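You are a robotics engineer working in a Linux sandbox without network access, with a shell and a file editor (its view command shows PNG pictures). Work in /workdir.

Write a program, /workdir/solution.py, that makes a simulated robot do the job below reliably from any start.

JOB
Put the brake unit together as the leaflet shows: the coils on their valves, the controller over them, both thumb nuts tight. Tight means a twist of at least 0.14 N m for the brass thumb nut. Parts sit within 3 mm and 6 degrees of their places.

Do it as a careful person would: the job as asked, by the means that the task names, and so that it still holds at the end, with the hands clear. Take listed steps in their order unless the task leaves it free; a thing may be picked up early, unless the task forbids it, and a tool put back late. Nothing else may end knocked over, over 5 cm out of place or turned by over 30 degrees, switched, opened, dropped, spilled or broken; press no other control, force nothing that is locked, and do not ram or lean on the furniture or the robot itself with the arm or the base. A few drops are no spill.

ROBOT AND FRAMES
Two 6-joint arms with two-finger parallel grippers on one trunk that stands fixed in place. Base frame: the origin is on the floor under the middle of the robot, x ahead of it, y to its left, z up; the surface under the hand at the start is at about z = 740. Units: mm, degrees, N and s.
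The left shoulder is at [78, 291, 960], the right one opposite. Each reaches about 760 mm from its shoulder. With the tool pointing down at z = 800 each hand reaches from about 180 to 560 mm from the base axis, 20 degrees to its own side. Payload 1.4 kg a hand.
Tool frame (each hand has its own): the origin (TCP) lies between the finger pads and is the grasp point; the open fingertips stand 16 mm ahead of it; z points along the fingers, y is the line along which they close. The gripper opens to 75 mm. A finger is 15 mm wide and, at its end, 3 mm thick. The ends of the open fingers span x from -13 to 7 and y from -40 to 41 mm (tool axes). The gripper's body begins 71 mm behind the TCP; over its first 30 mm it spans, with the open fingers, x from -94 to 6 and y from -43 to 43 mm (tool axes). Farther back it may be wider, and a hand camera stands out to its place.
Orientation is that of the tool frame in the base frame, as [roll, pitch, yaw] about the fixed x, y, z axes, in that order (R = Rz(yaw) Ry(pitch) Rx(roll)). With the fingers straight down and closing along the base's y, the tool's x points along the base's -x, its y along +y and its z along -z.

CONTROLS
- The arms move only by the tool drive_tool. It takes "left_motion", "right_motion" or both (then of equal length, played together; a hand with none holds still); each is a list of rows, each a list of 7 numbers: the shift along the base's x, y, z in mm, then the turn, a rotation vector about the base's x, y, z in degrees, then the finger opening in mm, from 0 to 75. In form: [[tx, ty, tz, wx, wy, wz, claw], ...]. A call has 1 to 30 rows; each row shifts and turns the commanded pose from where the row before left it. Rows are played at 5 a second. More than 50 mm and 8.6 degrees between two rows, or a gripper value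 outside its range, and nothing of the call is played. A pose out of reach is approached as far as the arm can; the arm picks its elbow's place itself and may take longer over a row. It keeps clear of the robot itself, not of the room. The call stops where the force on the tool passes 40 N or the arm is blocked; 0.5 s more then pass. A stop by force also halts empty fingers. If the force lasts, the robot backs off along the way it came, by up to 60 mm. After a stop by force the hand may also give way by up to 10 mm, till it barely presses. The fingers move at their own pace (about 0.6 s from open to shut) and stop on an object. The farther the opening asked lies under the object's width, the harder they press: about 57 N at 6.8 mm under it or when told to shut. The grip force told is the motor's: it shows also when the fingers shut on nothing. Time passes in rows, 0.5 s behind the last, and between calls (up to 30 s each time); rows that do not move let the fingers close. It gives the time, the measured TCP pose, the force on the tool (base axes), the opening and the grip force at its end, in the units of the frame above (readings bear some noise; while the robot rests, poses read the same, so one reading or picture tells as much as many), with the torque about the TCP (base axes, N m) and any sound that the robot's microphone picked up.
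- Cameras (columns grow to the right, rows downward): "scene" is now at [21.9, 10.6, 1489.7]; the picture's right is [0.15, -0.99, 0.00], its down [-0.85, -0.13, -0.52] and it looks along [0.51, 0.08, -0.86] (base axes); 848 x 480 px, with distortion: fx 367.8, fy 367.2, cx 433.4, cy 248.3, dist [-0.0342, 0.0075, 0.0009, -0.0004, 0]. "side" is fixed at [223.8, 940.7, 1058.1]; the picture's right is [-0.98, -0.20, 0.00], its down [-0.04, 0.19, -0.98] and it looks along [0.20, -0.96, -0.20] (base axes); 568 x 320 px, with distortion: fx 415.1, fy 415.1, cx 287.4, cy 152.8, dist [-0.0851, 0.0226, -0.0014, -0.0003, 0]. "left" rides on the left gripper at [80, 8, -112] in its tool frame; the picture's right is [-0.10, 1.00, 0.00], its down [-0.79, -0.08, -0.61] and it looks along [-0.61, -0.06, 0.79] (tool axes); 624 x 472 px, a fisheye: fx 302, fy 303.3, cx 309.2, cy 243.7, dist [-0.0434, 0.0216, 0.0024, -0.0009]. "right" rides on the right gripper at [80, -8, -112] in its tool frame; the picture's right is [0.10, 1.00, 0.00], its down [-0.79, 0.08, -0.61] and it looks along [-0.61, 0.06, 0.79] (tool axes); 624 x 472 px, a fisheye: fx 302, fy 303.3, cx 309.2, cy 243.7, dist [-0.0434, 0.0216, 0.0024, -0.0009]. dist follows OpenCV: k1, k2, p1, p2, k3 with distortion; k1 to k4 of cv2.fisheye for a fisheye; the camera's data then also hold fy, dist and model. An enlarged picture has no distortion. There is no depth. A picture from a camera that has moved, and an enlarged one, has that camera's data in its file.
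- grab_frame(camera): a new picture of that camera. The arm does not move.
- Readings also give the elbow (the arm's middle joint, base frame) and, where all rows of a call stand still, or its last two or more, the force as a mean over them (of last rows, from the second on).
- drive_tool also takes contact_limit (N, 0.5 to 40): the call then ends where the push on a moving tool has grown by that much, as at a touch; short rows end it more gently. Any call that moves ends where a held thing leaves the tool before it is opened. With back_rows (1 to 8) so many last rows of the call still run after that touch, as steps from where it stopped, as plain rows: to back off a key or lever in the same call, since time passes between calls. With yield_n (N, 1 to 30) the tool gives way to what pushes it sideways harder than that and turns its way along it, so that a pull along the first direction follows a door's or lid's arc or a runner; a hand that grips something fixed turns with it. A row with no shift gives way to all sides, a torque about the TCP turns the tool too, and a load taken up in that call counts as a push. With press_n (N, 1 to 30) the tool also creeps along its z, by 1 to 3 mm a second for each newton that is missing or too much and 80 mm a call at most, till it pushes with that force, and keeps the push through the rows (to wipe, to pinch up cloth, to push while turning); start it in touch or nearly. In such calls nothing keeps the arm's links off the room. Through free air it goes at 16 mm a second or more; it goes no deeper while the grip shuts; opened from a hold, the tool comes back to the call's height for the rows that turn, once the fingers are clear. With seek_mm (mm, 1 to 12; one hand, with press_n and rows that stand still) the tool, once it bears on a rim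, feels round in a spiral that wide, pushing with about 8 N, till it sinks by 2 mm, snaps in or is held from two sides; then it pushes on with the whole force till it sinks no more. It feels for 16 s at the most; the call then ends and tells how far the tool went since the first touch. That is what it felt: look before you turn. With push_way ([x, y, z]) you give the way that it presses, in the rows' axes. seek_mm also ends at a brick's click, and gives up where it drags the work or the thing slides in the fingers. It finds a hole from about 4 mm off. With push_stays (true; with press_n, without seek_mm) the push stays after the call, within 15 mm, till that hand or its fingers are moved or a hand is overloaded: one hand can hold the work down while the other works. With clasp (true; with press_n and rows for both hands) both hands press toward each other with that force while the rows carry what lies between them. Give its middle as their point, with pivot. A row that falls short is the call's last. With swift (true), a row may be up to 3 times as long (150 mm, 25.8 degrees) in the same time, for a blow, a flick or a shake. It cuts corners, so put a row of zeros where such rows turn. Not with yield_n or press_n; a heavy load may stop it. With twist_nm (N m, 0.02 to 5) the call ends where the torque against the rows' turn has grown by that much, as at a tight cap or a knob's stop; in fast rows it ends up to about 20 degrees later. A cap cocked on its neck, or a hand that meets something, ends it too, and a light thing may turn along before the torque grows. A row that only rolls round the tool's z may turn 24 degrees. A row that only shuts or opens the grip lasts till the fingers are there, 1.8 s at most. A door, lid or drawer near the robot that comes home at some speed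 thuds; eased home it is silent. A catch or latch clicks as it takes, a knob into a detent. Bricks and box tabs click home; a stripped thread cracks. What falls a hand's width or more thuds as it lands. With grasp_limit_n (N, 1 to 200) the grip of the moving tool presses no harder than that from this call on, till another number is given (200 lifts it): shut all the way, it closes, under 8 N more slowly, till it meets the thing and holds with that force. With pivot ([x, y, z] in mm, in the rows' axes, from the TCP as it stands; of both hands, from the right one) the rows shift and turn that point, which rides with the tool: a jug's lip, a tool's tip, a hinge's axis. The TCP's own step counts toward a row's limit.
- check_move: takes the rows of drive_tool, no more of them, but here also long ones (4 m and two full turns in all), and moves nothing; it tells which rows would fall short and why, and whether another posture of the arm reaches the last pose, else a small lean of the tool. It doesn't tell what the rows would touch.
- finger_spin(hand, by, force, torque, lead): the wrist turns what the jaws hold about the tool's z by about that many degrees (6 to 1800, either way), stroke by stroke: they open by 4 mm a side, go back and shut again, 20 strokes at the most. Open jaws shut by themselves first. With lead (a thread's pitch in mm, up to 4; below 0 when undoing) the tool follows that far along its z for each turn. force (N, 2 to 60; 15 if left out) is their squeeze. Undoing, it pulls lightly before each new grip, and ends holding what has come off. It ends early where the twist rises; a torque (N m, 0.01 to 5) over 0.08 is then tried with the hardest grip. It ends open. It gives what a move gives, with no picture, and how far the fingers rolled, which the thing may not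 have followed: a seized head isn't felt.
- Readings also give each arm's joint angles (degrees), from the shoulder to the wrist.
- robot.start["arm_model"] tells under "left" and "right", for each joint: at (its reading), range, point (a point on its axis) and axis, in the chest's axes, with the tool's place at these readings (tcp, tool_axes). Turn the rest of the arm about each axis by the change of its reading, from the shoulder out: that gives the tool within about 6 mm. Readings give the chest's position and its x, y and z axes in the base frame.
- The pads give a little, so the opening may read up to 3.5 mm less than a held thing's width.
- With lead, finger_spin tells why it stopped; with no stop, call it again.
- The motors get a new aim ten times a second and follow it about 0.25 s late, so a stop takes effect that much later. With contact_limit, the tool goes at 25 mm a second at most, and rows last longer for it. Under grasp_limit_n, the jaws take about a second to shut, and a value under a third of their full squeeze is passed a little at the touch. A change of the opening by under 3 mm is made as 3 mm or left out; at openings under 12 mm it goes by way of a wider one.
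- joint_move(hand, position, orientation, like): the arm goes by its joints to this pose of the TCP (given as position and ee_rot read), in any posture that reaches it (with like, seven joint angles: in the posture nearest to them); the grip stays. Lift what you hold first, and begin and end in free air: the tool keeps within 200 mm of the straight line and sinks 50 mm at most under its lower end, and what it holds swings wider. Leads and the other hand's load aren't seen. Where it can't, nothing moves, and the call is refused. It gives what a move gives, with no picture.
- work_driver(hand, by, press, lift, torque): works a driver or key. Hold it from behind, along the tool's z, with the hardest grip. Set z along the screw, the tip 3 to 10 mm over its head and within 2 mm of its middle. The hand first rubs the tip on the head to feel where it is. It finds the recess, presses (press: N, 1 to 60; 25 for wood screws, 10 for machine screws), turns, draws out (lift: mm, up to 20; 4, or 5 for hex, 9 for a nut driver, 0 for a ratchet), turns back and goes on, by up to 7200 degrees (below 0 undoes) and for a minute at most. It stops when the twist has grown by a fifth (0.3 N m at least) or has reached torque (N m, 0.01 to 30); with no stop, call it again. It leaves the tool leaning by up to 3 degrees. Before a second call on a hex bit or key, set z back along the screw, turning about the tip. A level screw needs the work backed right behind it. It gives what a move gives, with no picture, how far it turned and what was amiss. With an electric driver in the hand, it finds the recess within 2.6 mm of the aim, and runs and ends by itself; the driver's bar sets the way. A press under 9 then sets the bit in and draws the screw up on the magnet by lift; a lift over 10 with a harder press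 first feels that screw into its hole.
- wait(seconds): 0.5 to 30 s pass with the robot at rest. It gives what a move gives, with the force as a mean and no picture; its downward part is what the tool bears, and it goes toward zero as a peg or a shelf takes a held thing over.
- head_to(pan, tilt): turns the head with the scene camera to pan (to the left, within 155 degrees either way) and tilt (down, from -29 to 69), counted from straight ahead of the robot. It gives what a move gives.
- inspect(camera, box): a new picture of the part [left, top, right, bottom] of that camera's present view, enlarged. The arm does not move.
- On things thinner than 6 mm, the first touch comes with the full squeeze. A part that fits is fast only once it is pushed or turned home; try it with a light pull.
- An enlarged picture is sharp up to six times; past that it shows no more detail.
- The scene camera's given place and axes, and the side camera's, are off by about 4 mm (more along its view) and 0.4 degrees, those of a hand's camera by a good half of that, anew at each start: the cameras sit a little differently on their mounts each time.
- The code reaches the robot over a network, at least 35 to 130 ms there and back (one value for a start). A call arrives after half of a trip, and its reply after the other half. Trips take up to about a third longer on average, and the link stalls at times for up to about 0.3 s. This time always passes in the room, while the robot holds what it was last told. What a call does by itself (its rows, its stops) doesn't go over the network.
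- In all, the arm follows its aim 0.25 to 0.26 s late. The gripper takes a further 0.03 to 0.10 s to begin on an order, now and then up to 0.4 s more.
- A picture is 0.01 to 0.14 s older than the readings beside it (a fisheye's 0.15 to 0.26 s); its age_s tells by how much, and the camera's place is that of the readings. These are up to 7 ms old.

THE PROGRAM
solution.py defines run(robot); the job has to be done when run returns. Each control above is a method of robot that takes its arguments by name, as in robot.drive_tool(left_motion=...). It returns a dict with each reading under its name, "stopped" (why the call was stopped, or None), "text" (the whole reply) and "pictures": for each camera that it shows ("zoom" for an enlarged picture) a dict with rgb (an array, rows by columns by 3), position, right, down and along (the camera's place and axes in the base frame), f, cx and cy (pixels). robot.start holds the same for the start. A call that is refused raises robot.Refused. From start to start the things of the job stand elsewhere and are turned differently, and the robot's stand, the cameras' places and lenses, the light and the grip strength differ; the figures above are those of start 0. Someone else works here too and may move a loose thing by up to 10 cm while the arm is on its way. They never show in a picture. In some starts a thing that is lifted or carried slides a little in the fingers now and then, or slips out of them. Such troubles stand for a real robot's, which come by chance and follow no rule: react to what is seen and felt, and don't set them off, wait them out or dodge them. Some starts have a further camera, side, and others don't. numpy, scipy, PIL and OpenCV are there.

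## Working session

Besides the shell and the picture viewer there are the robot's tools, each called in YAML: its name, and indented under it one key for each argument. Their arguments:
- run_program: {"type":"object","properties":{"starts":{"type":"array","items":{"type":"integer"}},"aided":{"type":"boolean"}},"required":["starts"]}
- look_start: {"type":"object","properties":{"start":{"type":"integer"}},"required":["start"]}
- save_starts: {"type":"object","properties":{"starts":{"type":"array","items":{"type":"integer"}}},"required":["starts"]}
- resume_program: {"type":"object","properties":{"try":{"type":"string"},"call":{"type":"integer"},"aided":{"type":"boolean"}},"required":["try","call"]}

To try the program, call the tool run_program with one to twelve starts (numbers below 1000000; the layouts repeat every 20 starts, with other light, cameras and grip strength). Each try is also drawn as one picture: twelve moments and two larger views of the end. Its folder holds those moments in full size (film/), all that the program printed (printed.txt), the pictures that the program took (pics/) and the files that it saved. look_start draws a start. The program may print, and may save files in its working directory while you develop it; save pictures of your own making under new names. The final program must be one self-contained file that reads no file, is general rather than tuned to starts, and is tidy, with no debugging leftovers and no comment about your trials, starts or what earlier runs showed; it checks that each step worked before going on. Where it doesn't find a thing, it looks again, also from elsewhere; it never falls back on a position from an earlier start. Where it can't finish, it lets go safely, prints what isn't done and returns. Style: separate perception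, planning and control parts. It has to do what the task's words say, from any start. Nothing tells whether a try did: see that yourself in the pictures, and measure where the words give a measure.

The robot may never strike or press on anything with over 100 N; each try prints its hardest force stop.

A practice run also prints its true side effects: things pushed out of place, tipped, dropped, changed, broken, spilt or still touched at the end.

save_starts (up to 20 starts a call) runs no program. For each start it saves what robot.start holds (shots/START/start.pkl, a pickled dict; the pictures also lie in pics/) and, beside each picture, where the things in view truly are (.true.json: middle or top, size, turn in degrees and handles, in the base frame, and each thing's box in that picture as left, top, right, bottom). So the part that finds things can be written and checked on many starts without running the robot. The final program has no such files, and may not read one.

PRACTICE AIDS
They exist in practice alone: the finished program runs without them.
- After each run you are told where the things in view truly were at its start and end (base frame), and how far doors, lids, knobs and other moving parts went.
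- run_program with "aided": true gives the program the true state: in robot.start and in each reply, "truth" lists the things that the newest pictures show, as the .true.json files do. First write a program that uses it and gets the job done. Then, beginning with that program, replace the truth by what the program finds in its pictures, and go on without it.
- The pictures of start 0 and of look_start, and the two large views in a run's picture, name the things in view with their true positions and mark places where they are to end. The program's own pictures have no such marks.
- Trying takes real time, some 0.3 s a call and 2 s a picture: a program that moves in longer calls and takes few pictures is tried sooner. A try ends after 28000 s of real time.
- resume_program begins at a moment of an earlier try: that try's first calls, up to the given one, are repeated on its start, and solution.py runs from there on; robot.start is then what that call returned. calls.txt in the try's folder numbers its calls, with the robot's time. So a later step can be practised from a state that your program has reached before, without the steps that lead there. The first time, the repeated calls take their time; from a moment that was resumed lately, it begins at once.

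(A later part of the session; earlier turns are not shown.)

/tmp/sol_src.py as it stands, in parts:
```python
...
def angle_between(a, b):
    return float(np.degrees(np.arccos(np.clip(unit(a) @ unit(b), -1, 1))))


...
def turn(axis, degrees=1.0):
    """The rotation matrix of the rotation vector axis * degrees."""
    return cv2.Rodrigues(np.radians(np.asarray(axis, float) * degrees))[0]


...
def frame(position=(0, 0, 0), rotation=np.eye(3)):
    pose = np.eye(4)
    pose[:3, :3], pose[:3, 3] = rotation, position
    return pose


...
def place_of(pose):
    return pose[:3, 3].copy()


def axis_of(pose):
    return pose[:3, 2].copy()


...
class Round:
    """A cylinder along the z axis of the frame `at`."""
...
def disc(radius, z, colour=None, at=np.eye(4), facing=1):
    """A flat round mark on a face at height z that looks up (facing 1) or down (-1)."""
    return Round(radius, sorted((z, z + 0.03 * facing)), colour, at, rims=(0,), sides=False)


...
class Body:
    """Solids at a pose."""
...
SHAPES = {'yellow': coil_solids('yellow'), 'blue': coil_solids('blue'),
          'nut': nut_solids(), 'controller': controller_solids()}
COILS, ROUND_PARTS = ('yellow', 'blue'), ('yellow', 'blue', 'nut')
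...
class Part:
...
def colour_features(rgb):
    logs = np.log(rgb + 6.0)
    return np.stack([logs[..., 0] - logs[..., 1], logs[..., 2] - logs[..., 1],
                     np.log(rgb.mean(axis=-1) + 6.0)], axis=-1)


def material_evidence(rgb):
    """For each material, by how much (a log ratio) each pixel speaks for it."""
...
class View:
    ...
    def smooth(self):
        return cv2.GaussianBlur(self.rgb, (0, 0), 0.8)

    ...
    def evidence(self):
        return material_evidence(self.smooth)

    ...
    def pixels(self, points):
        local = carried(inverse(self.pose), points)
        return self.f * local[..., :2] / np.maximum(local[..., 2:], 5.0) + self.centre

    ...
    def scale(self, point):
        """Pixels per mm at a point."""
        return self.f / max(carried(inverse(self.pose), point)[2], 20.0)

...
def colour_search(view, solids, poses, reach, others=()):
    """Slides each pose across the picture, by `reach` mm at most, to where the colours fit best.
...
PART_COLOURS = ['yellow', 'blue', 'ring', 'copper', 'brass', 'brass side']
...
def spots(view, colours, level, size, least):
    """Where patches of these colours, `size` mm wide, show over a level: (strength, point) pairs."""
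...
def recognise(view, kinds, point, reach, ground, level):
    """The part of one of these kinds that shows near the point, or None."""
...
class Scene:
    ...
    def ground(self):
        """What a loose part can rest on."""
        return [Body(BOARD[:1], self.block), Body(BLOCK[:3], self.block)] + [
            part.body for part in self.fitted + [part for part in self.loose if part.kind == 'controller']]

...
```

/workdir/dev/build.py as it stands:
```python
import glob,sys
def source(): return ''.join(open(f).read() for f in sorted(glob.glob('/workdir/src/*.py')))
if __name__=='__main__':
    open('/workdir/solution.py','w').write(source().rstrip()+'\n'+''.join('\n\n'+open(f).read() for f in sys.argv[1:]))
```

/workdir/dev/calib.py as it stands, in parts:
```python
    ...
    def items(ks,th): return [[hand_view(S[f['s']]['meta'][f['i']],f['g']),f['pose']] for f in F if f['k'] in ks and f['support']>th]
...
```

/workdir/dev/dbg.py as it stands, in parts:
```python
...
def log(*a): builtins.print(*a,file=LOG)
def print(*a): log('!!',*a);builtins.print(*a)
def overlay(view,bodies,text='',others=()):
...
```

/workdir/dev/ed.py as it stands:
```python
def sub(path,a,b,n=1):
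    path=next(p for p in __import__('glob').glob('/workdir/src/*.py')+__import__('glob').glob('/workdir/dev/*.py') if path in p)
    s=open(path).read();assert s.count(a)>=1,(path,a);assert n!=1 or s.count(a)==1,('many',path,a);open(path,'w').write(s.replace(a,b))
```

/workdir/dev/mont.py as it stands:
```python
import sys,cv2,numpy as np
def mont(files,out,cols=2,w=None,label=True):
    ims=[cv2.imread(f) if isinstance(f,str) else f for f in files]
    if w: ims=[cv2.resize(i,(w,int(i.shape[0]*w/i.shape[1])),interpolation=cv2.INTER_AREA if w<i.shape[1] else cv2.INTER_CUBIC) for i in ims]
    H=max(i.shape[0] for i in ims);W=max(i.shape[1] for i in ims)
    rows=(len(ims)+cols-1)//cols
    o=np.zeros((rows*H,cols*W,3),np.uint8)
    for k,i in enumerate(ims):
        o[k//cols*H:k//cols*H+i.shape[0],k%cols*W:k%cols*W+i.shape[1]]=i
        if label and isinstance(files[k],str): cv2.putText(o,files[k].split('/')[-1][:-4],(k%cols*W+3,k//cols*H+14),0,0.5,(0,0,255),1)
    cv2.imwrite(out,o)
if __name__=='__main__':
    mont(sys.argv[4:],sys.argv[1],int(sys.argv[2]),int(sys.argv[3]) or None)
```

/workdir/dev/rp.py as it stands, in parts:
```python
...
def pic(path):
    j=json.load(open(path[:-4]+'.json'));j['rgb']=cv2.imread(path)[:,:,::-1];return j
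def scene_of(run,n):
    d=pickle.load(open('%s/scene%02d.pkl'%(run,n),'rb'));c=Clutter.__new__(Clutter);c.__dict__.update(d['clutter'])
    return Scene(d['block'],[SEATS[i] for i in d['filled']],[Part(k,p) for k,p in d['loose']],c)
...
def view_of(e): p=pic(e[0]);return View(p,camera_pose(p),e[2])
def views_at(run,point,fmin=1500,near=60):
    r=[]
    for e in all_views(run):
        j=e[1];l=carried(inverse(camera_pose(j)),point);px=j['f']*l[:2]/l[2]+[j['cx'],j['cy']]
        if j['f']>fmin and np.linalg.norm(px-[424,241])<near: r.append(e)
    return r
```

```bash
cd /workdir; cat > dev/t_nutc.py <<'EOF'
from rp import *
ims=[]
for run,pt in (('runs/023_start93',(279,-58,750)),('runs/023_start109',(272,101,753)),('runs/023_start109',(307,-36,747))):
    es=views_at(run,np.array(pt,float));print(run,len(es),[os.path.basename(e[0]) for e in es][-6:])
    for e in ([es[0],es[-1]] if es else []):
        v=view_of(e);c=v.pixels(np.array(pt,float));r=30*v.scale(np.array(pt,float));k=300/(2*r);o=c-r
        im=cv2.warpAffine(np.clip(v.rgb,0,255).astype(np.uint8)[:,:,::-1],np.array([[k,0,-o[0]*k],[0,k,-o[1]*k]]),(300,300))
        ims.append(im)
cv2.imwrite('view/a.png',np.vstack([np.hstack(ims[0::2]),np.hstack(ims[1::2])]))
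EOF
python3 dev/t_nutc.py
```

```text
runs/023_start93 21 ['1145_zoom.png', '1397_zoom.png', '1459_zoom.png', '1460_zoom.png', '1529_zoom.png', '1530_zoom.png']
runs/023_start109 7 ['647_zoom.png', '1386_zoom.png', '1416_zoom.png', '1417_zoom.png', '1452_zoom.png', '1453_zoom.png']
runs/023_start109 5 ['1318_zoom.png', '1328_zoom.png', '1338_zoom.png', '1348_zoom.png', '1378_zoom.png']
```

View /workdir/view/a.png

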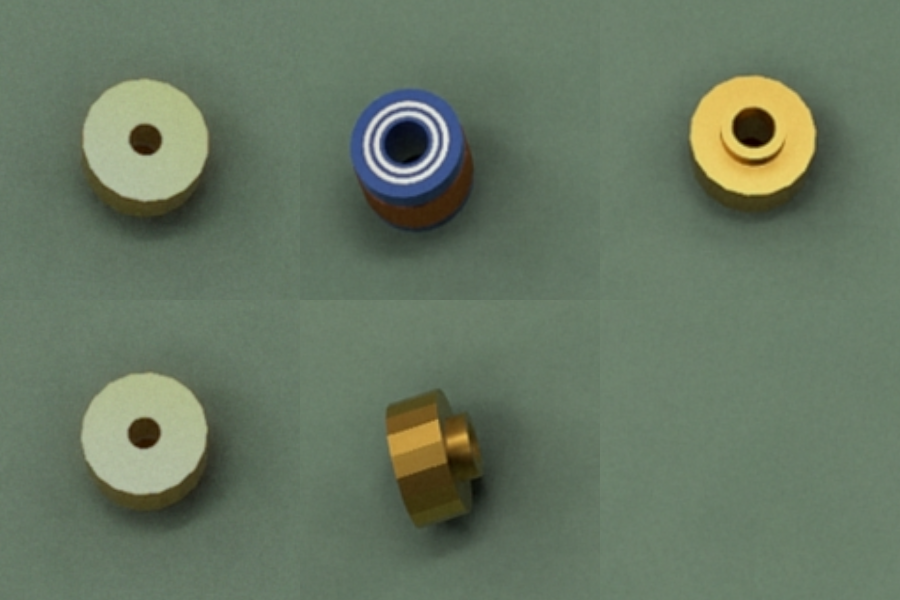

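```bash
cd /workdir; cat > dev/t_nutc2.py <<'EOF'
from rp import *
for run,pt,i in (('runs/023_start93',(279,-58,750),-1),('runs/023_start109',(272,101,753),-1),('runs/023_start109',(307,-36,747),0)):
    e=views_at(run,np.array(pt,float))[i];v=view_of(e);raw=pic(e[0])['rgb'];print(run,e[2])
    c=v.pixels(np.array(pt,float));s=v.scale(np.array(pt,float))
    for dx,dy in ((0,-9),(-8,-4),(8,-3),(0,5),(0,11),(-7,2),(-7,-3),(-7,8),(2,0),(25,-20)):
        x,y=np.int32(c+s*np.array([dx,dy]));p=raw[y-1:y+2,x-1:x+2].mean((0,1))
        print((dx,dy),p.round(),colour_features(v.smooth[y,x]),{k:round(float(v.evidence[k][y,x]),1) for k in ('brass','brass side','yellow','copper','table','white','ring')})
EOF
python3 dev/t_nutc2.py
```

```text
runs/023_start93 [0.72 0.77 0.77]
(0, -9) [245. 243. 191.] [-0.06 -0.24  5.17] {'brass': -3.0, 'brass side': -2.1, 'yellow': -2.7, 'copper': -3.0, 'table': 1.1, 'white': -0.8, 'ring': 0.6}
(-8, -4) [246. 244. 203.] [-0.06 -0.19  5.19] {'brass': -3.0, 'brass side': -3.0, 'yellow': -3.0, 'copper': -3.0, 'table': 1.1, 'white': 0.1, 'ring': 0.2}
(8, -3) [244. 241. 196.] [-0.06 -0.2   5.18] {'brass': -3.0, 'brass side': -3.0, 'yellow': -3.0, 'copper': -3.0, 'table': 1.1, 'white': -0.2, 'ring': 0.4}
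(0, 5) [243. 240. 206.] [-0.05 -0.15  5.19] {'brass': -3.0, 'brass side': -3.0, 'yellow': -3.0, 'copper': -3.0, 'table': 0.8, 'white': 1.5, 'ring': 0.7}
(0, 11) [96. 85. 40.] [ 0.05 -0.66  4.12] {'brass': -1.3, 'brass side': 3.0, 'yellow': -0.2, 'copper': -3.0, 'table': -3.0, 'white': -3.0, 'ring': -3.0}
(-7, 2) [243. 241. 206.] [-0.06 -0.16  5.19] {'brass': -3.0, 'brass side': -3.0, 'yellow': -3.0, 'copper': -3.0, 'table': 1.0, 'white': 0.6, 'ring': 0.0}
(-7, -3) [242. 240. 199.] [-0.06 -0.18  5.18] {'brass': -3.0, 'brass side': -3.0, 'yellow': -3.0, 'copper': -3.0, 'table': 1.1, 'white': 0.2, 'ring': 0.2}
(-7, 8) [178. 166. 128.] [ 0.   -0.25  4.83] {'brass': -3.0, 'brass side': -0.5, 'yellow': -0.8, 'copper': -3.0, 'table': -1.5, 'white': -0.4, 'ring': 3.0}
(2, 0) [246. 243. 205.] [-0.05 -0.17  5.2 ] {'brass': -3.0, 'brass side': -3.0, 'yellow': -3.0, 'copper': -3.0, 'table': 1.0, 'white': 0.8, 'ring': 0.5}
(25, -20) [141. 156. 131.] [-0.16 -0.17  4.73] {'brass': -3.0, 'brass side': -3.0, 'yellow': -3.0, 'copper': -3.0, 'table': 1.2, 'white': -3.0, 'ring': -3.0}
runs/023_start109 [0.95 1.   0.99]
(0, -9) [84. 90. 73.] [-0.12 -0.21  4.47] {'brass': -3.0, 'brass side': -1.8, 'yellow': -3.0, 'copper': -3.0, 'table': 1.2, 'white': -3.0, 'ring': -3.0}
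(-8, -4) [177. 128.  55.] [ 0.25 -0.77  4.84] {'brass': 3.0, 'brass side': -2.2, 'yellow': -1.0, 'copper': -3.0, 'table': -3.0, 'white': -3.0, 'ring': 1.1}
(8, -3) [71. 78. 66.] [-0.14 -0.16  4.33] {'brass': -3.0, 'brass side': -2.7, 'yellow': -3.0, 'copper': -3.0, 'table': 1.2, 'white': -3.0, 'ring': -3.0}
(0, 5) [60. 44. 14.] [ 0.23 -0.95  3.79] {'brass': 3.0, 'brass side': 1.1, 'yellow': 0.8, 'copper': -0.5, 'table': -3.0, 'white': -3.0, 'ring': -2.1}
(0, 11) [73. 64. 23.] [ 0.07 -0.89  4.06] {'brass': -0.8, 'brass side': 3.0, 'yellow': 0.8, 'copper': -3.0, 'table': -3.0, 'white': -3.0, 'ring': -3.0}
(-7, 2) [155. 111.  46.] [ 0.27 -0.83  4.67] {'brass': 3.0, 'brass side': -2.0, 'yellow': -1.8, 'copper': -3.0, 'table': -3.0, 'white': -3.0, 'ring': 0.1}
(-7, -3) [209. 155.  68.] [ 0.24 -0.78  4.98] {'brass': 3.0, 'brass side': -2.2, 'yellow': 0.1, 'copper': -3.0, 'table': -3.0, 'white': -3.0, 'ring': 1.8}
(-7, 8) [69. 48. 17.] [ 0.27 -0.87  3.9 ] {'brass': 3.0, 'brass side': -0.1, 'yellow': -0.9, 'copper': 0.4, 'table': -3.0, 'white': -3.0, 'ring': -1.1}
(2, 0) [114.  79.  29.] [ 0.29 -0.9   4.36] {'brass': 3.0, 'brass side': -1.2, 'yellow': -2.5, 'copper': -2.3, 'table': -3.0, 'white': -3.0, 'ring': -0.9}
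(25, -20) [108. 122. 104.] [-0.16 -0.16  4.74] {'brass': -3.0, 'brass side': -3.0, 'yellow': -3.0, 'copper': -3.0, 'table': 1.2, 'white': -3.0, 'ring': -3.0}
runs/023_start109 [0.94 1.   0.99]
(0, -9) [232. 187.  98.] [ 0.15 -0.62  5.16] {'brass': 2.3, 'brass side': -1.8, 'yellow': 2.3, 'copper': -3.0, 'table': -3.0, 'white': -3.0, 'ring': 3.0}
(-8, -4) [245. 197. 101.] [ 0.15 -0.65  5.2 ] {'brass': 2.6, 'brass side': -1.8, 'yellow': 2.5, 'copper': -3.0, 'table': -3.0, 'white': -3.0, 'ring': 3.0}
(8, -3) [242. 193.  95.] [ 0.16 -0.69  5.18] {'brass': 2.8, 'brass side': -1.7, 'yellow': 2.6, 'copper': -3.0, 'table': -3.0, 'white': -3.0, 'ring': 3.0}
(0, 5) [240. 188.  89.] [ 0.18 -0.72  5.15] {'brass': 3.0, 'brass side': -1.8, 'yellow': 2.4, 'copper': -3.0, 'table': -3.0, 'white': -3.0, 'ring': 2.8}
(0, 11) [67. 59. 28.] [ 0.06 -0.65  4.02] {'brass': -1.0, 'brass side': 3.0, 'yellow': 0.2, 'copper': -3.0, 'table': -3.0, 'white': -3.0, 'ring': -3.0}
(-7, 2) [247. 202. 106.] [ 0.14 -0.63  5.22] {'brass': 2.3, 'brass side': -1.6, 'yellow': 2.5, 'copper': -3.0, 'table': -3.0, 'white': -3.0, 'ring': 3.0}
(-7, -3) [245. 196.  98.] [ 0.16 -0.68  5.19] {'brass': 2.7, 'brass side': -1.8, 'yellow': 2.5, 'copper': -3.0, 'table': -3.0, 'white': -3.0, 'ring': 3.0}
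(-7, 8) [73. 63. 31.] [ 0.09 -0.62  4.1 ] {'brass': 0.1, 'brass side': 3.0, 'yellow': 1.5, 'copper': -2.0, 'table': -3.0, 'white': -3.0, 'ring': -1.1}
(2, 0) [215. 182. 101.] [ 0.09 -0.56  5.15] {'brass': 1.6, 'brass side': -0.8, 'yellow': 2.3, 'copper': -3.0, 'table': -3.0, 'white': -3.0, 'ring': 3.0}
(25, -20) [112. 125. 105.] [-0.16 -0.17  4.77] {'brass': -3.0, 'brass side': -3.0, 'yellow': -3.0, 'copper': -3.0, 'table': 1.2, 'white': -3.0, 'ring': -3.0}
```

```bash
cd /workdir; cat > dev/t_nut3.py <<'EOF'
from rp import *
import sol_src as S
cases=(('runs/023_start93',(279,-58,750),-1),('runs/023_start93',(279,-58,750),0),('runs/023_start109',(272,101,753),-1),('runs/023_start109',(307,-36,747),0),('runs/023_start109',(307,-36,747),-2))
ims=[]
_r=S.refined
def refined(view,part,ground):
    f=_r(view,part,ground)
    if V: print('    ',part.kind,'tilt %.0f->%.0f'%(angle_between(axis_of(part.pose),Z),angle_between(axis_of(f.pose),Z)),'sup %.2f col %.1f score %.0f'%(f.support,f.colour,f.score))
    return f
S.refined=refined
V=len(sys.argv)>1
for run,pt,i in cases:
    pt=np.array(pt,float);v=view_of(views_at(run,pt)[i]);sc=scene_of(run,1)
    print(run,pt,'spots',[(round(float(s),1),p.round()) for s,p in spots(v,PART_COLOURS,sc.level+11,14,0.3)][:2])
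    p=recognise(v,ROUND_PARTS,pt,10.5,sc.ground[:2],sc.level)
    print('  ->',p and (p.kind,place_of(p.pose),angle_between(axis_of(p.pose),Z)))
    if p: ims.append(overlay(v,[p.body],crop=22,size=250))
if ims: cv2.imwrite('view/a.png',np.hstack(ims))
EOF
python3 dev/t_nut3.py v
```

```text
runs/023_start93 [279. -58. 750.] spots [(1.4, array([269., -60., 753.])), (0.4, array([396.,  31., 753.]))]
  -> None
runs/023_start93 [279. -58. 750.] spots [(2.9, array([361., -64., 753.])), (1.5, array([282., -59., 753.]))]
  -> None
runs/023_start109 [272. 101. 753.] spots [(2.9, array([272., 104., 752.]))]
     nut tilt 55->57 sup 0.42 col 1.4 score 622
     nut tilt 25->28 sup 0.32 col 1.0 score 557
     nut tilt 25->23 sup 0.30 col 0.9 score 482
     nut tilt 55->62 sup 0.33 col 0.9 score 399
     nut tilt 55->61 sup 0.34 col 0.7 score 266
     nut tilt 123->124 sup 0.43 col 1.3 score 616
  -> None
runs/023_start109 [307. -36. 747.] spots [(2.9, array([304., -36., 752.]))]
     nut tilt 0->0 sup 0.83 col 2.4 score 1263
     nut tilt 180->180 sup 0.71 col 2.4 score 1253
     nut tilt 25->0 sup 0.82 col 2.4 score 1263
     nut tilt 25->0 sup 0.83 col 2.4 score 1263
     nut tilt 25->0 sup 0.82 col 2.4 score 1266
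     nut tilt 180->180 sup 0.71 col 2.4 score 1252
  -> ('nut', array([307.2 , -36.18, 748.07]), 0.2444970093014691)
runs/023_start109 [307. -36. 747.] spots [(2.9, array([304., -36., 752.]))]
     nut tilt 0->0 sup 0.82 col 2.4 score 1263
     nut tilt 180->180 sup 0.72 col 2.4 score 1253
     nut tilt 25->0 sup 0.83 col 2.4 score 1261
     nut tilt 25->0 sup 0.82 col 2.4 score 1262
     nut tilt 25->0 sup 0.82 col 2.4 score 1264
     nut tilt 180->180 sup 0.71 col 2.4 score 1249
  -> ('nut', array([307.21, -36.19, 748.07]), 0.24383705947423231)
```

```bash
cd /workdir; cat > dev/t_nut4.py <<'EOF'
from rp import *
run,pt='runs/023_start109',np.array((307,-36,747.))
v=view_of(views_at(run,pt)[0]);sc=scene_of(run,1)
p=Part('nut',frame((307.2,-36.2,748.07))).flipped
f=refined(v,p,sc.ground[:2]);print(f)
a=overlay(v,[Body(SHAPES['nut'],f.pose)],crop=17,size=400);b=overlay(v,[Body([disc(0.1,0)],f.pose)],crop=17,size=400)
v2=view_of(views_at(run,np.array((272,101,753.)))[-1])
best=max((refined(v2,Part('nut',pose),sc.ground[:2]) for s,pose in colour_search(v2,SHAPES['nut'],[frame((272,103,753),turn(Z,y)@turn(Y,90)) for y in range(0,360,10)],10,sc.ground[:2])),key=lambda f:f.support);print(best)
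c=overlay(v2,[Body(SHAPES['nut'],best.pose)],crop=17,size=400)
cv2.imwrite('view/a.png',np.hstack([a,b,c]))
EOF
python3 dev/t_nut4.py; ls runs/023_start109/o29[2-7].jpg runs/023_start109/v29*; python3 dev/mont.py view/b.png 4 300 runs/023_start109/o29[3-6].jpg
```

```text
Fit(pose=array([[  1.  ,  -0.  ,   0.  , 307.71],
       [ -0.  ,  -1.  ,   0.  , -36.25],
       [  0.  ,  -0.  ,  -1.  , 750.71],
       [  0.  ,   0.  ,   0.  ,   1.  ]]), support=0.7074579803389511, colour=np.float32(2.4265752), score=np.float64(1253.1544347879853), doubt=1.88011180354248)
Fit(pose=array([[ -0.  ,  -1.  ,  -0.05, 271.84],
       [  0.09,  -0.05,   0.99, 104.27],
       [ -1.  ,  -0.  ,   0.09, 752.75],
       [  0.  ,   0.  ,   0.  ,   1.  ]]), support=0.6733853369469273, colour=np.float32(0.6235739), score=np.float64(217.25469851433886), doubt=2.065315786107818)
runs/023_start109/o292.jpg
runs/023_start109/o293.jpg
runs/023_start109/o294.jpg
runs/023_start109/o295.jpg
runs/023_start109/o296.jpg
runs/023_start109/o297.jpg
runs/023_start109/v290.pkl
runs/023_start109/v291.pkl
```

View /workdir/view/a.png

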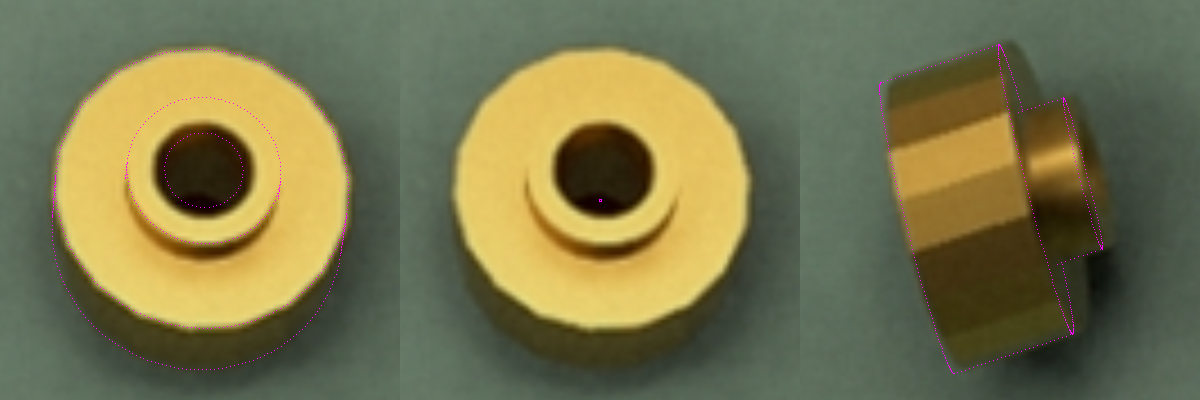

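View /workdir/view/b.png

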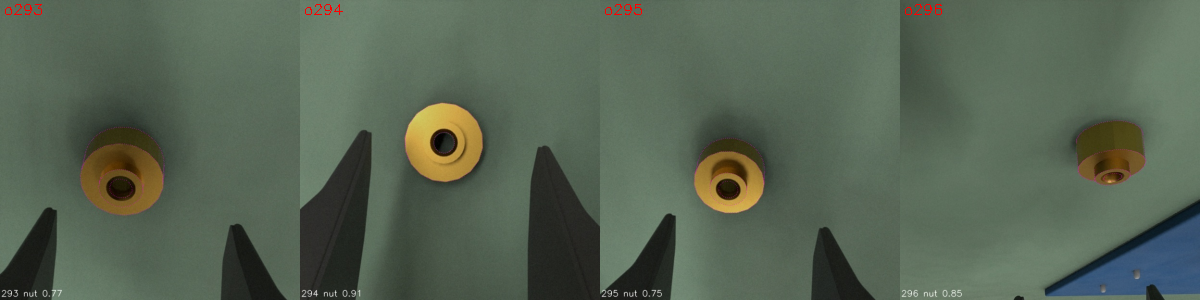

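```bash
cd /workdir; for k in nut yellow blue controller lid block; do echo $k $(grep -HE "#[0-9]+ $k " runs/02[13]_*/log.txt runs/019_*/log.txt | awk '$6>0.66 && $10<1.5{print $8, substr($1,6,12) $2}' | sort -n | head -7 | tr '\n' ' '); done; grep -hE "#[0-9]+ " runs/02[13]_*/log.txt | awk '$9>1.2 && $2!="block"' | head -30 | cut -c1-110
```

```text
nut -1.0 021_start68/#181 -0.6 021_start71/#170 -0.4 021_start68/#187 -0.4 021_start68/#191 -0.2 023_start109#300 -0.1 021_start63/#127 0.3 021_start63/#120
yellow 0.6 021_start64/#32 0.6 023_start93/#27 0.9 021_start64/#31 1.2 023_start93/#37 1.3 021_start64/#29 1.3 021_start64/#30 1.6 019_start66/#46
blue -1.8 023_start109#127 -1.0 021_start69/#102 -1.0 021_start69/#117 -0.9 021_start69/#120 -0.9 021_start69/#121 -0.8 023_start109#128 -0.7 021_start69/#128
controller 1.4 021_start65/#76 1.4 021_start65/#77 1.7 019_start61/#198 1.7 019_start62/#90 1.7 019_start62/#91 1.7 019_start62/#92 1.7 021_start65/#75
lid 1.8 023_start94/#395 1.8 023_start94/#400 1.8 023_start96/#164 2.0 021_start68/#176 2.0 023_start94/#396 2.0 023_start94/#402 2.0 023_start94/#444
block 0.8 019_start62/#35 0.9 019_start62/#33 0.9 019_start66/#1 0.9 019_start66/#55 0.9 021_start64/#1 0.9 021_start64/#39 0.9 021_start64/#41
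  #52 blue r16 sup 0.24 col -2.7 doubt 3.97 d [ 56.4 -24.6  -7. ] rot [-17.5  14.7  -3.9] 2.4s
  #41 yellow r28 sup 0.12 col -3.0 doubt 36.44 d [41.6  4.9 34.6] rot [ 8.9 40.4  2.8] 1.6s
  #42 yellow r38 sup 0.59 col -3.0 doubt 1.25 d [ 17.2 -25.4  41.3] rot [17.2 46.6 -4.3] 1.7s
  #123 blue r15 sup 0.27 col -2.3 doubt 2.68 d [27.  18.9  6.9] rot [16.1 32.8  2.5] 0.3s
  #124 blue r5 sup 0.37 col -2.8 doubt 1.50 d [-82.5 -37.8  25.1] rot [0.2 0.7 2.8] 0.7s
  #125 blue r15 sup 0.34 col -2.7 doubt 3.50 d [-51.3 -16.7  20.9] rot [0.2 2.7 4.1] 0.4s
  #51 blue r5 sup 0.57 col 0.8 doubt 16.24 d [ 69.3 -78.5 -61.9] rot [ 22.1 -10.6   4.1] 8.2s
  #52 blue r15 sup 0.88 col 1.6 doubt 49.92 d [5.9 4.5 1.5] rot [28.8 15.1 -4.5] 0.7s
  #64 blue r5 sup 1.00 col 0.6 doubt 13.02 d [ 3.3  4.1 -4.4] rot [-2.2 -0.5  0. ] 0.9s
  #66 blue r5 sup 0.00 col -3.0 doubt inf d [0. 0. 0.] rot [0. 0. 0.] 1.4s
  #67 blue r15 sup 0.00 col -3.0 doubt inf d [0. 0. 0.] rot [0. 0. 0.] 0.8s
  #73 blue r5 sup 0.00 col -3.0 doubt inf d [0. 0. 0.] rot [0. 0. 0.] 1.0s
  #74 blue r15 sup 0.00 col -3.0 doubt inf d [0. 0. 0.] rot [0. 0. 0.] 0.8s
  #84 blue r5 sup 0.95 col 0.9 doubt 1.86 d [-0.2  1.   0.6] rot [0.3 0.3 0. ] 0.4s
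  #86 blue r5 sup 0.00 col -3.0 doubt inf d [0. 0. 0.] rot [0. 0. 0.] 0.9s
  #87 blue r15 sup 0.00 col -3.0 doubt inf d [0. 0. 0.] rot [0. 0. 0.] 1.2s
  #96 blue r5 sup 0.00 col -3.0 doubt inf d [0. 0. 0.] rot [0. 0. 0.] 2.4s
  #97 blue r15 sup 0.00 col -3.0 doubt inf d [0. 0. 0.] rot [0. 0. 0.] 0.7s
  #109 blue r5 sup 0.92 col 1.2 doubt 2.28 d [-0.5  1.8  0.9] rot [ 1.1  0.2 -0. ] 0.5s
  #136 blue r5 sup 0.93 col 1.8 doubt 4.10 d [0.3 0.3 0.4] rot [ 1.  -0.3 -0. ] 1.0s
  #138 blue r5 sup 0.00 col -3.0 doubt inf d [0. 0. 0.] rot [0. 0. 0.] 1.3s
  #139 blue r15 sup 0.00 col -3.0 doubt inf d [0. 0. 0.] rot [0. 0. 0.] 0.9s
  #237 nut r5 sup 0.00 col -3.0 doubt inf d [0. 0. 0.] rot [0. 0. 0.] 0.6s
  #238 nut r15 sup 0.00 col -3.0 doubt inf d [0. 0. 0.] rot [0. 0. 0.] 0.4s
  #248 nut r5 sup 0.00 col -3.0 doubt inf d [0. 0. 0.] rot [0. 0. 0.] 0.4s
  #249 nut r15 sup 0.00 col -3.0 doubt inf d [0. 0. 0.] rot [0. 0. 0.] 0.2s
  #261 nut r5 sup 0.00 col -3.0 doubt inf d [0. 0. 0.] rot [0. 0. 0.] 0.5s
  #262 nut r15 sup 0.00 col -3.0 doubt inf d [0. 0. 0.] rot [0. 0. 0.] 0.4s
  #271 nut r5 sup 0.00 col -3.0 doubt inf d [0. 0. 0.] rot [0. 0. 0.] 0.4s
  #272 nut r15 sup 0.00 col -3.0 doubt inf d [0. 0. 0.] rot [0. 0. 0.] 0.3s
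```

```bash
cd /workdir; python3 dev/mont.py view/a.png 4 300 runs/021_start68/o181.jpg runs/021_start71/o170.jpg runs/021_start63/o127.jpg runs/021_start64/o032.jpg runs/023_start109/o127.jpg runs/021_start69/o102.jpg runs/021_start69/o117.jpg runs/021_start69/o128.jpg
```

```text
(no output)
```

View /workdir/view/a.png

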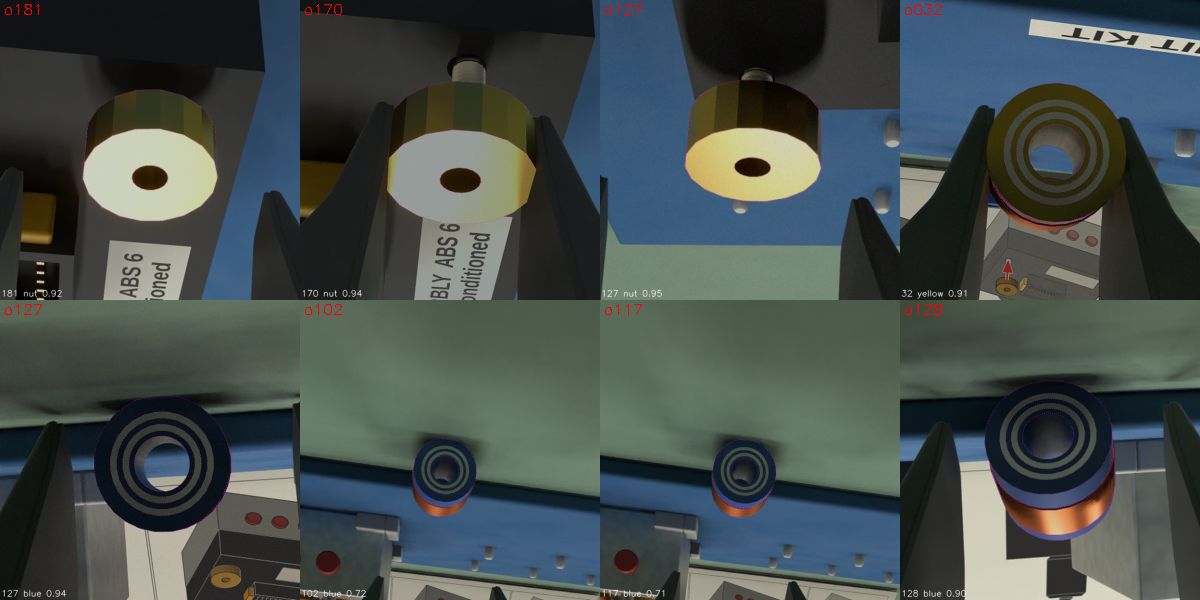

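```bash
cd /workdir; cat > dev/t_col.py <<'EOF'
from s import *
def at(f,pts):
    im=cv2.GaussianBlur(cv2.imread(f)[:,:,::-1].astype(np.float32),(0,0),1.2)
    for name,x,y in pts:
        x,y=int(x*624/300),int(y*624/300);p=im[y:y+1,x:x+1];e=material_evidence(p,np.zeros((1,1),bool)) if len(sys.argv)>1 else material_evidence(p)
        print(f[-22:],name,p[0,0].round(),colour_features(p)[0,0],'own %.1f'%e[name][0,0],'best',max(e,key=lambda k:e[k][0,0]))
at('runs/023_start109/o127.jpg',[('blue',163,105),('blue',105,165),('blue',163,222),('ring',163,115),('ring',113,164)])
at('runs/021_start69/o128.jpg',[('blue',150,88),('blue',93,140),('blue',150,200),('copper',150,222),('copper',110,205),('ring',150,97)])
at('runs/021_start64/o032.jpg',[('yellow',157,91),('yellow',96,152),('yellow',157,214),('ring',157,101)])
at('runs/021_start63/o127.jpg',[('brass',153,190),('brass',105,160),('brass',200,160),('brass side',153,105),('brass side',100,115),('brass side',205,115)])
EOF
python3 dev/t_col.py
```

```text
/023_start109/o127.jpg blue [ 7. 14. 22.] [-0.44  0.34  3.  ] own -1.1 best board
/023_start109/o127.jpg blue [ 8. 16. 26.] [-0.47  0.35  3.12] own -1.0 best board
/023_start109/o127.jpg blue [ 8. 16. 25.] [-0.46  0.35  3.11] own -1.0 best board
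/023_start109/o127.jpg ring [54. 61. 50.] [-0.11 -0.18  4.11] own -3.0 best table
/023_start109/o127.jpg ring [55. 63. 49.] [-0.13 -0.22  4.13] own -3.0 best brass side
s/021_start69/o128.jpg blue [ 5. 12. 20.] [-0.48  0.36  2.92] own -0.6 best board
s/021_start69/o128.jpg blue [13. 24. 36.] [-0.47  0.33  3.42] own -1.9 best board
s/021_start69/o128.jpg blue [ 79.  92. 126.] [-0.14  0.3   4.65] own 2.7 best ring
s/021_start69/o128.jpg copper [225. 181. 127.] [ 0.21 -0.34  5.21] own -2.1 best latch
s/021_start69/o128.jpg copper [60. 31. 13.] [ 0.59 -0.64  3.71] own 3.0 best copper
s/021_start69/o128.jpg ring [44. 54. 41.] [-0.18 -0.24  3.96] own -3.0 best brass side
s/021_start64/o032.jpg yellow [56. 48.  9.] [ 0.13 -1.27  3.78] own 3.0 best yellow
s/021_start64/o032.jpg yellow [49. 45.  8.] [ 0.08 -1.31  3.68] own 3.0 best yellow
s/021_start64/o032.jpg yellow [35. 34.  6.] [ 0.02 -1.2   3.44] own 2.0 best brass side
s/021_start64/o032.jpg ring [63. 75. 58.] [-0.15 -0.23  4.27] own -3.0 best table
s/021_start63/o127.jpg brass [211. 203. 131.] [ 0.04 -0.43  5.24] own 0.5 best ring
s/021_start63/o127.jpg brass [212. 190. 111.] [ 0.1  -0.51  5.18] own 0.9 best ring
s/021_start63/o127.jpg brass [211. 208. 163.] [ 0.01 -0.23  5.3 ] own -2.8 best ring
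s/021_start63/o127.jpg brass side [31. 22.  5.] [ 0.27 -0.95  3.23] own -0.3 best brass
s/021_start63/o127.jpg brass side [87. 73. 30.] [ 0.16 -0.8   4.24] own 2.7 best brass
s/021_start63/o127.jpg brass side [28. 21.  5.] [ 0.24 -0.91  3.16] own 0.1 best brass
```

```bash
cd /workdir/dev; cp -r ../src /tmp/src_023; cat > /tmp/e2.py <<'EOF'
from ed import sub
sub('30_vision', '''    'yellow': (0.02,''', '''    'shaded blue': (0.02, (-0.46, 0.36, 3.15), (0.07, 0.00, 0.06, 0.00, 0.00, 0.25)),
    'yellow': (0.02,''')
sub('30_vision', '''TABLE_COLOUR = np''', '''# How else a material may look, and how often it does.
OTHER_LOOKS = {'blue': ('shaded blue', 0.1), 'brass': ('brass side', 0.04), 'brass side': ('brass', 0.1)}
BURNT_OUT, GLINT = 230, 1.5  # the pixel value at which colours fade, and the evidence for brass there
TABLE_COLOUR = np''')
sub('30_vision', '''def material_evidence(rgb):''', '''def material_evidence(rgb, burnt):''')
sub('30_vision', '''    return {name: np.clip(np.log(value / anything + 1e-6), -3, 3).astype(np.float32)
            for name, value in likelihoods.items()}
''', '''    likelihoods.update({name: likelihoods[name] + share * likelihoods[other]
                        for name, (other, share) in OTHER_LOOKS.items()})
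    evidence = {name: np.clip(np.log(value / anything + 1e-6), -3, 3).astype(np.float32)
                for name, value in likelihoods.items()}
    evidence['brass'][burnt] = evidence['brass'][burnt].clip(GLINT)
    return evidence
''')
sub('30_vision', '''        self.f, self.centre = picture''', '''        self.burnt = picture['rgb'].max(axis=2) > BURNT_OUT
        self.f, self.centre = picture''')
sub('30_vision', '''material_evidence(self.smooth)''', '''material_evidence(self.smooth, self.burnt)''')
sub('20_kit', '''            Round(6.5, (-top, waist), 'brass', rims=(0,)),
            disc(3.3, top), disc(3.3, -top, facing=-1)]''', '''            Round(6.5, (-top, waist), 'brass', rims=(0,)),
            disc(3.3, top), disc(4.2, -top, facing=-1)]''')
EOF
python3 - < /tmp/e2.py; cd ..; python3 dev/t_nut3.py v
```

```text
runs/023_start93 [279. -58. 750.] spots [(2.0, array([281., -58., 753.])), (0.4, array([396.,  32., 753.]))]
     nut tilt 180->179 sup 0.64 col 1.6 score 780
     nut tilt 0->1 sup 0.94 col 1.5 score 777
     nut tilt 25->1 sup 0.94 col 1.5 score 792
     nut tilt 25->1 sup 0.95 col 1.5 score 772
     nut tilt 25->1 sup 0.94 col 1.5 score 789
     nut tilt 179->179 sup 0.65 col 1.5 score 759
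  -> ('nut', array([280.61, -57.47, 749.52]), 0.7965365921696691)
runs/023_start93 [279. -58. 750.] spots [(2.9, array([361., -64., 753.])), (2.0, array([280., -57., 753.]))]
     nut tilt 0->1 sup 0.94 col 1.6 score 816
     nut tilt 180->179 sup 0.65 col 1.6 score 772
     nut tilt 25->1 sup 0.94 col 1.6 score 823
     nut tilt 25->1 sup 0.94 col 1.5 score 804
     nut tilt 25->1 sup 0.95 col 1.6 score 821
     nut tilt 179->179 sup 0.65 col 1.6 score 782
  -> ('nut', array([279.07, -56.57, 749.53]), 0.8829739319718181)
runs/023_start109 [272. 101. 753.] spots [(2.9, array([272., 104., 752.])), (0.3, array([385., 150., 752.]))]
     nut tilt 55->65 sup 0.48 col 1.9 score 816
     nut tilt 90->90 sup 0.90 col 2.0 score 758
     nut tilt 90->87 sup 0.46 col 1.7 score 657
     nut tilt 90->90 sup 0.91 col 2.0 score 756
     nut tilt 90->90 sup 0.76 col 1.5 score 571
     nut tilt 90->90 sup 0.76 col 1.5 score 571
  -> ('nut', array([271.64, 103.22, 753.47]), 89.73715632668322)
runs/023_start109 [307. -36. 747.] spots [(2.9, array([304., -36., 752.]))]
     nut tilt 0->0 sup 0.83 col 2.4 score 1275
     nut tilt 180->180 sup 0.81 col 2.5 score 1227
     nut tilt 25->0 sup 0.82 col 2.5 score 1277
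     nut tilt 25->0 sup 0.83 col 2.4 score 1275
     nut tilt 25->0 sup 0.82 col 2.5 score 1278
     nut tilt 180->180 sup 0.80 col 2.5 score 1227
  -> ('nut', array([307.2 , -36.18, 748.07]), 0.2463944713567711)
runs/023_start109 [307. -36. 747.] spots [(2.9, array([304., -36., 752.]))]
     nut tilt 0->0 sup 0.82 col 2.4 score 1274
     nut tilt 180->180 sup 0.81 col 2.5 score 1228
     nut tilt 25->0 sup 0.82 col 2.4 score 1277
     nut tilt 25->0 sup 0.82 col 2.4 score 1274
     nut tilt 25->0 sup 0.82 col 2.4 score 1276
     nut tilt 180->180 sup 0.80 col 2.5 score 1227
  -> ('nut', array([307.21, -36.19, 748.07]), 0.24412543768636474)
```

```bash
cd /workdir; cat dev/t_flip.py; cat dev/t_weak.py; cat dev/t_survey.py; ls runs | tr '\n' ' '; du -sh runs; df -h . | tail -1
```

```text
from rp import *
ims=[]
for run in sys.argv[1:]:
    sc=scene_of(run,1);views=first_survey(run)
    for p in sc.loose:
        t=angle_between(axis_of(p.pose),Z)
        if p.kind!='controller' and t>15:
            v=closest(views,place_of(p.pose))
            for P in (p.pose,p.pose@frame((0,0,-3 if p.kind!='nut' else 4),turn(X,180))):
                for span in (2,1.2): f=fit_edges(v,SHAPES[p.kind],P,span,sc.ground,rise=2);P=f.pose
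                ims.append(overlay(v,[Body(SHAPES[p.kind],P)],'%s\ns%.2f c%.2f sc%.0f t%d'%(run[-2:],f.support,f.colour,f.score,angle_between(axis_of(P),Z)),22,200))
mont(ims,'view/a.png',8)
from s import *
import sys
def solids_for(d):
    if d['name']=='block': return BLOCK+[s.moved(seat.pose) for seat in COIL_SEATS[:d['ncoils']] for s in SHAPES[seat.kind]]
    return SHAPES[d['name']]
def load(p):
    v,d=loadv(p);v.blockers+=d['others']
    def make(n,a): o=object.__new__(getattr(sol_src,n));o.__dict__.update(a);return o
    d['solids']=[make(*e) for e in pickle.loads(d['solids'])] if 'solids' in d else solids_for(d)
    return v,d
if __name__=='__main__':
    tot=[]
    for p in sys.argv[1:]:
        v,d=load(p)
        t=time.time();f=locate(v,d['solids'],d['guesses'],d['reach'],d['others'],**d['k']);g=d['guesses'][0];tot.append(f.support)
        print(p[5:],d['name'],'r%d'%d['reach'],'%.2f %.2f %.1fs'%(f.support,f.doubt,time.time()-t),(place_of(f.pose)-place_of(g)).round(1),swing_between(g,f.pose).round(1))
    print(np.mean(tot))
from fake import *
rec=sol_src.recognise;ims=[];cl=[];scenes={}
def recognise(view,kinds,point,*a):
    t=time.time();p=rec(view,kinds,point,*a);b=p.body if p else Body(SHAPES['nut'],frame(point))
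    f=fit_edges(view,b.solids,b.pose,1,a[1],rise=1) if p else Fit(None)
    ims.append(overlay(view,[b],'%d %s %.1fs\ns%.2f c%.1f t%d'%(S,p and p.kind,time.time()-t,f.support,f.colour,angle_between(axis_of(b.pose),Z)),90 if 'controller' in kinds else 24,130));return p
sol_src.recognise=recognise
for path in sorted(glob.glob('runs/017_start*/data.pkl')):
    S=int(path.split('start')[1][:2])
    if len(sys.argv)>1 and str(S) not in sys.argv: continue
    r=Fake(path);t0=time.time();sc=Scout(r);scene=sc.survey(0,[]);scenes[S]=scene
    tb=[t for t in r.truth if kind(t['name'])=='block']
    print(S,'%.0fs'%(time.time()-t0),r.n,'pics; block',place_of(scene.block)-(np.array(tb[0]['centre'])+[-28,0,3] if tb else 0),'%.1f'%heading(scene.block[:,0]),'filled',len(scene.filled),'lacking',[scene.lacking(k) for k in SHAPES])
    for p in scene.loose:
        c=carried(p.pose,[0,0,-7.5*(p.kind=='controller')]);t=min((t for t in r.truth if kind(t['name'])==p.kind),key=lambda t:np.linalg.norm(c-t['centre']));e=c-t['centre'];tl=angle_between(axis_of(p.pose),Z)
        if np.linalg.norm(e)>9 or abs(tl-t['tilt'])>6 or (p.kind=='controller' and abs(wrapped(heading(p.pose[:,0])-90-t['yaw']))>2): print('    ',p.kind,t['centre'],e,'tilt %.0f/%d'%(tl,t['tilt']),'%.0f/%d'%(heading(p.pose[:,0])-90,t['yaw']))
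    cl.append(cv2.cvtColor(np.uint8(np.clip(scene.clutter.depth[::-1,::-1]*2+(scene.clutter.depth[::-1,::-1]>0)*100,0,255)),cv2.COLOR_GRAY2BGR))
mont(ims,'view/a.png',13);mont(cl,'view/b.png',4);pickle.dump(scenes,open('dev/scenes.pkl','wb'))
002_start1 003_start7 004_start7 005_start21 005_start22 005_start26 005_start30 005_start32 005_start34 005_start35 005_start37 006_start22 006_start34 006_start37 007_start7 008_start7 009_start40 010_start40 011_start40 012_start40 013_start40 014_start40 015_start40 016_start40 017_start41 017_start42 017_start43 017_start44 017_start45 017_start46 017_start47 017_start48 017_start49 017_start50 018_start60 019_start61 019_start62 019_start66 019_start67 020_start61 021_start63 021_start64 021_start65 021_start68 021_start69 021_start70 021_start71 021_start72 022_start73 022_start74 022_start75 022_start76 022_start77 022_start78 022_start79 022_start89 023_start109 023_start93 023_start94 023_start95 023_start96 023_start97 023_start98 023_start99 7.1G	runs
/dev/vda        252G  8.7G   73G  11% /
```

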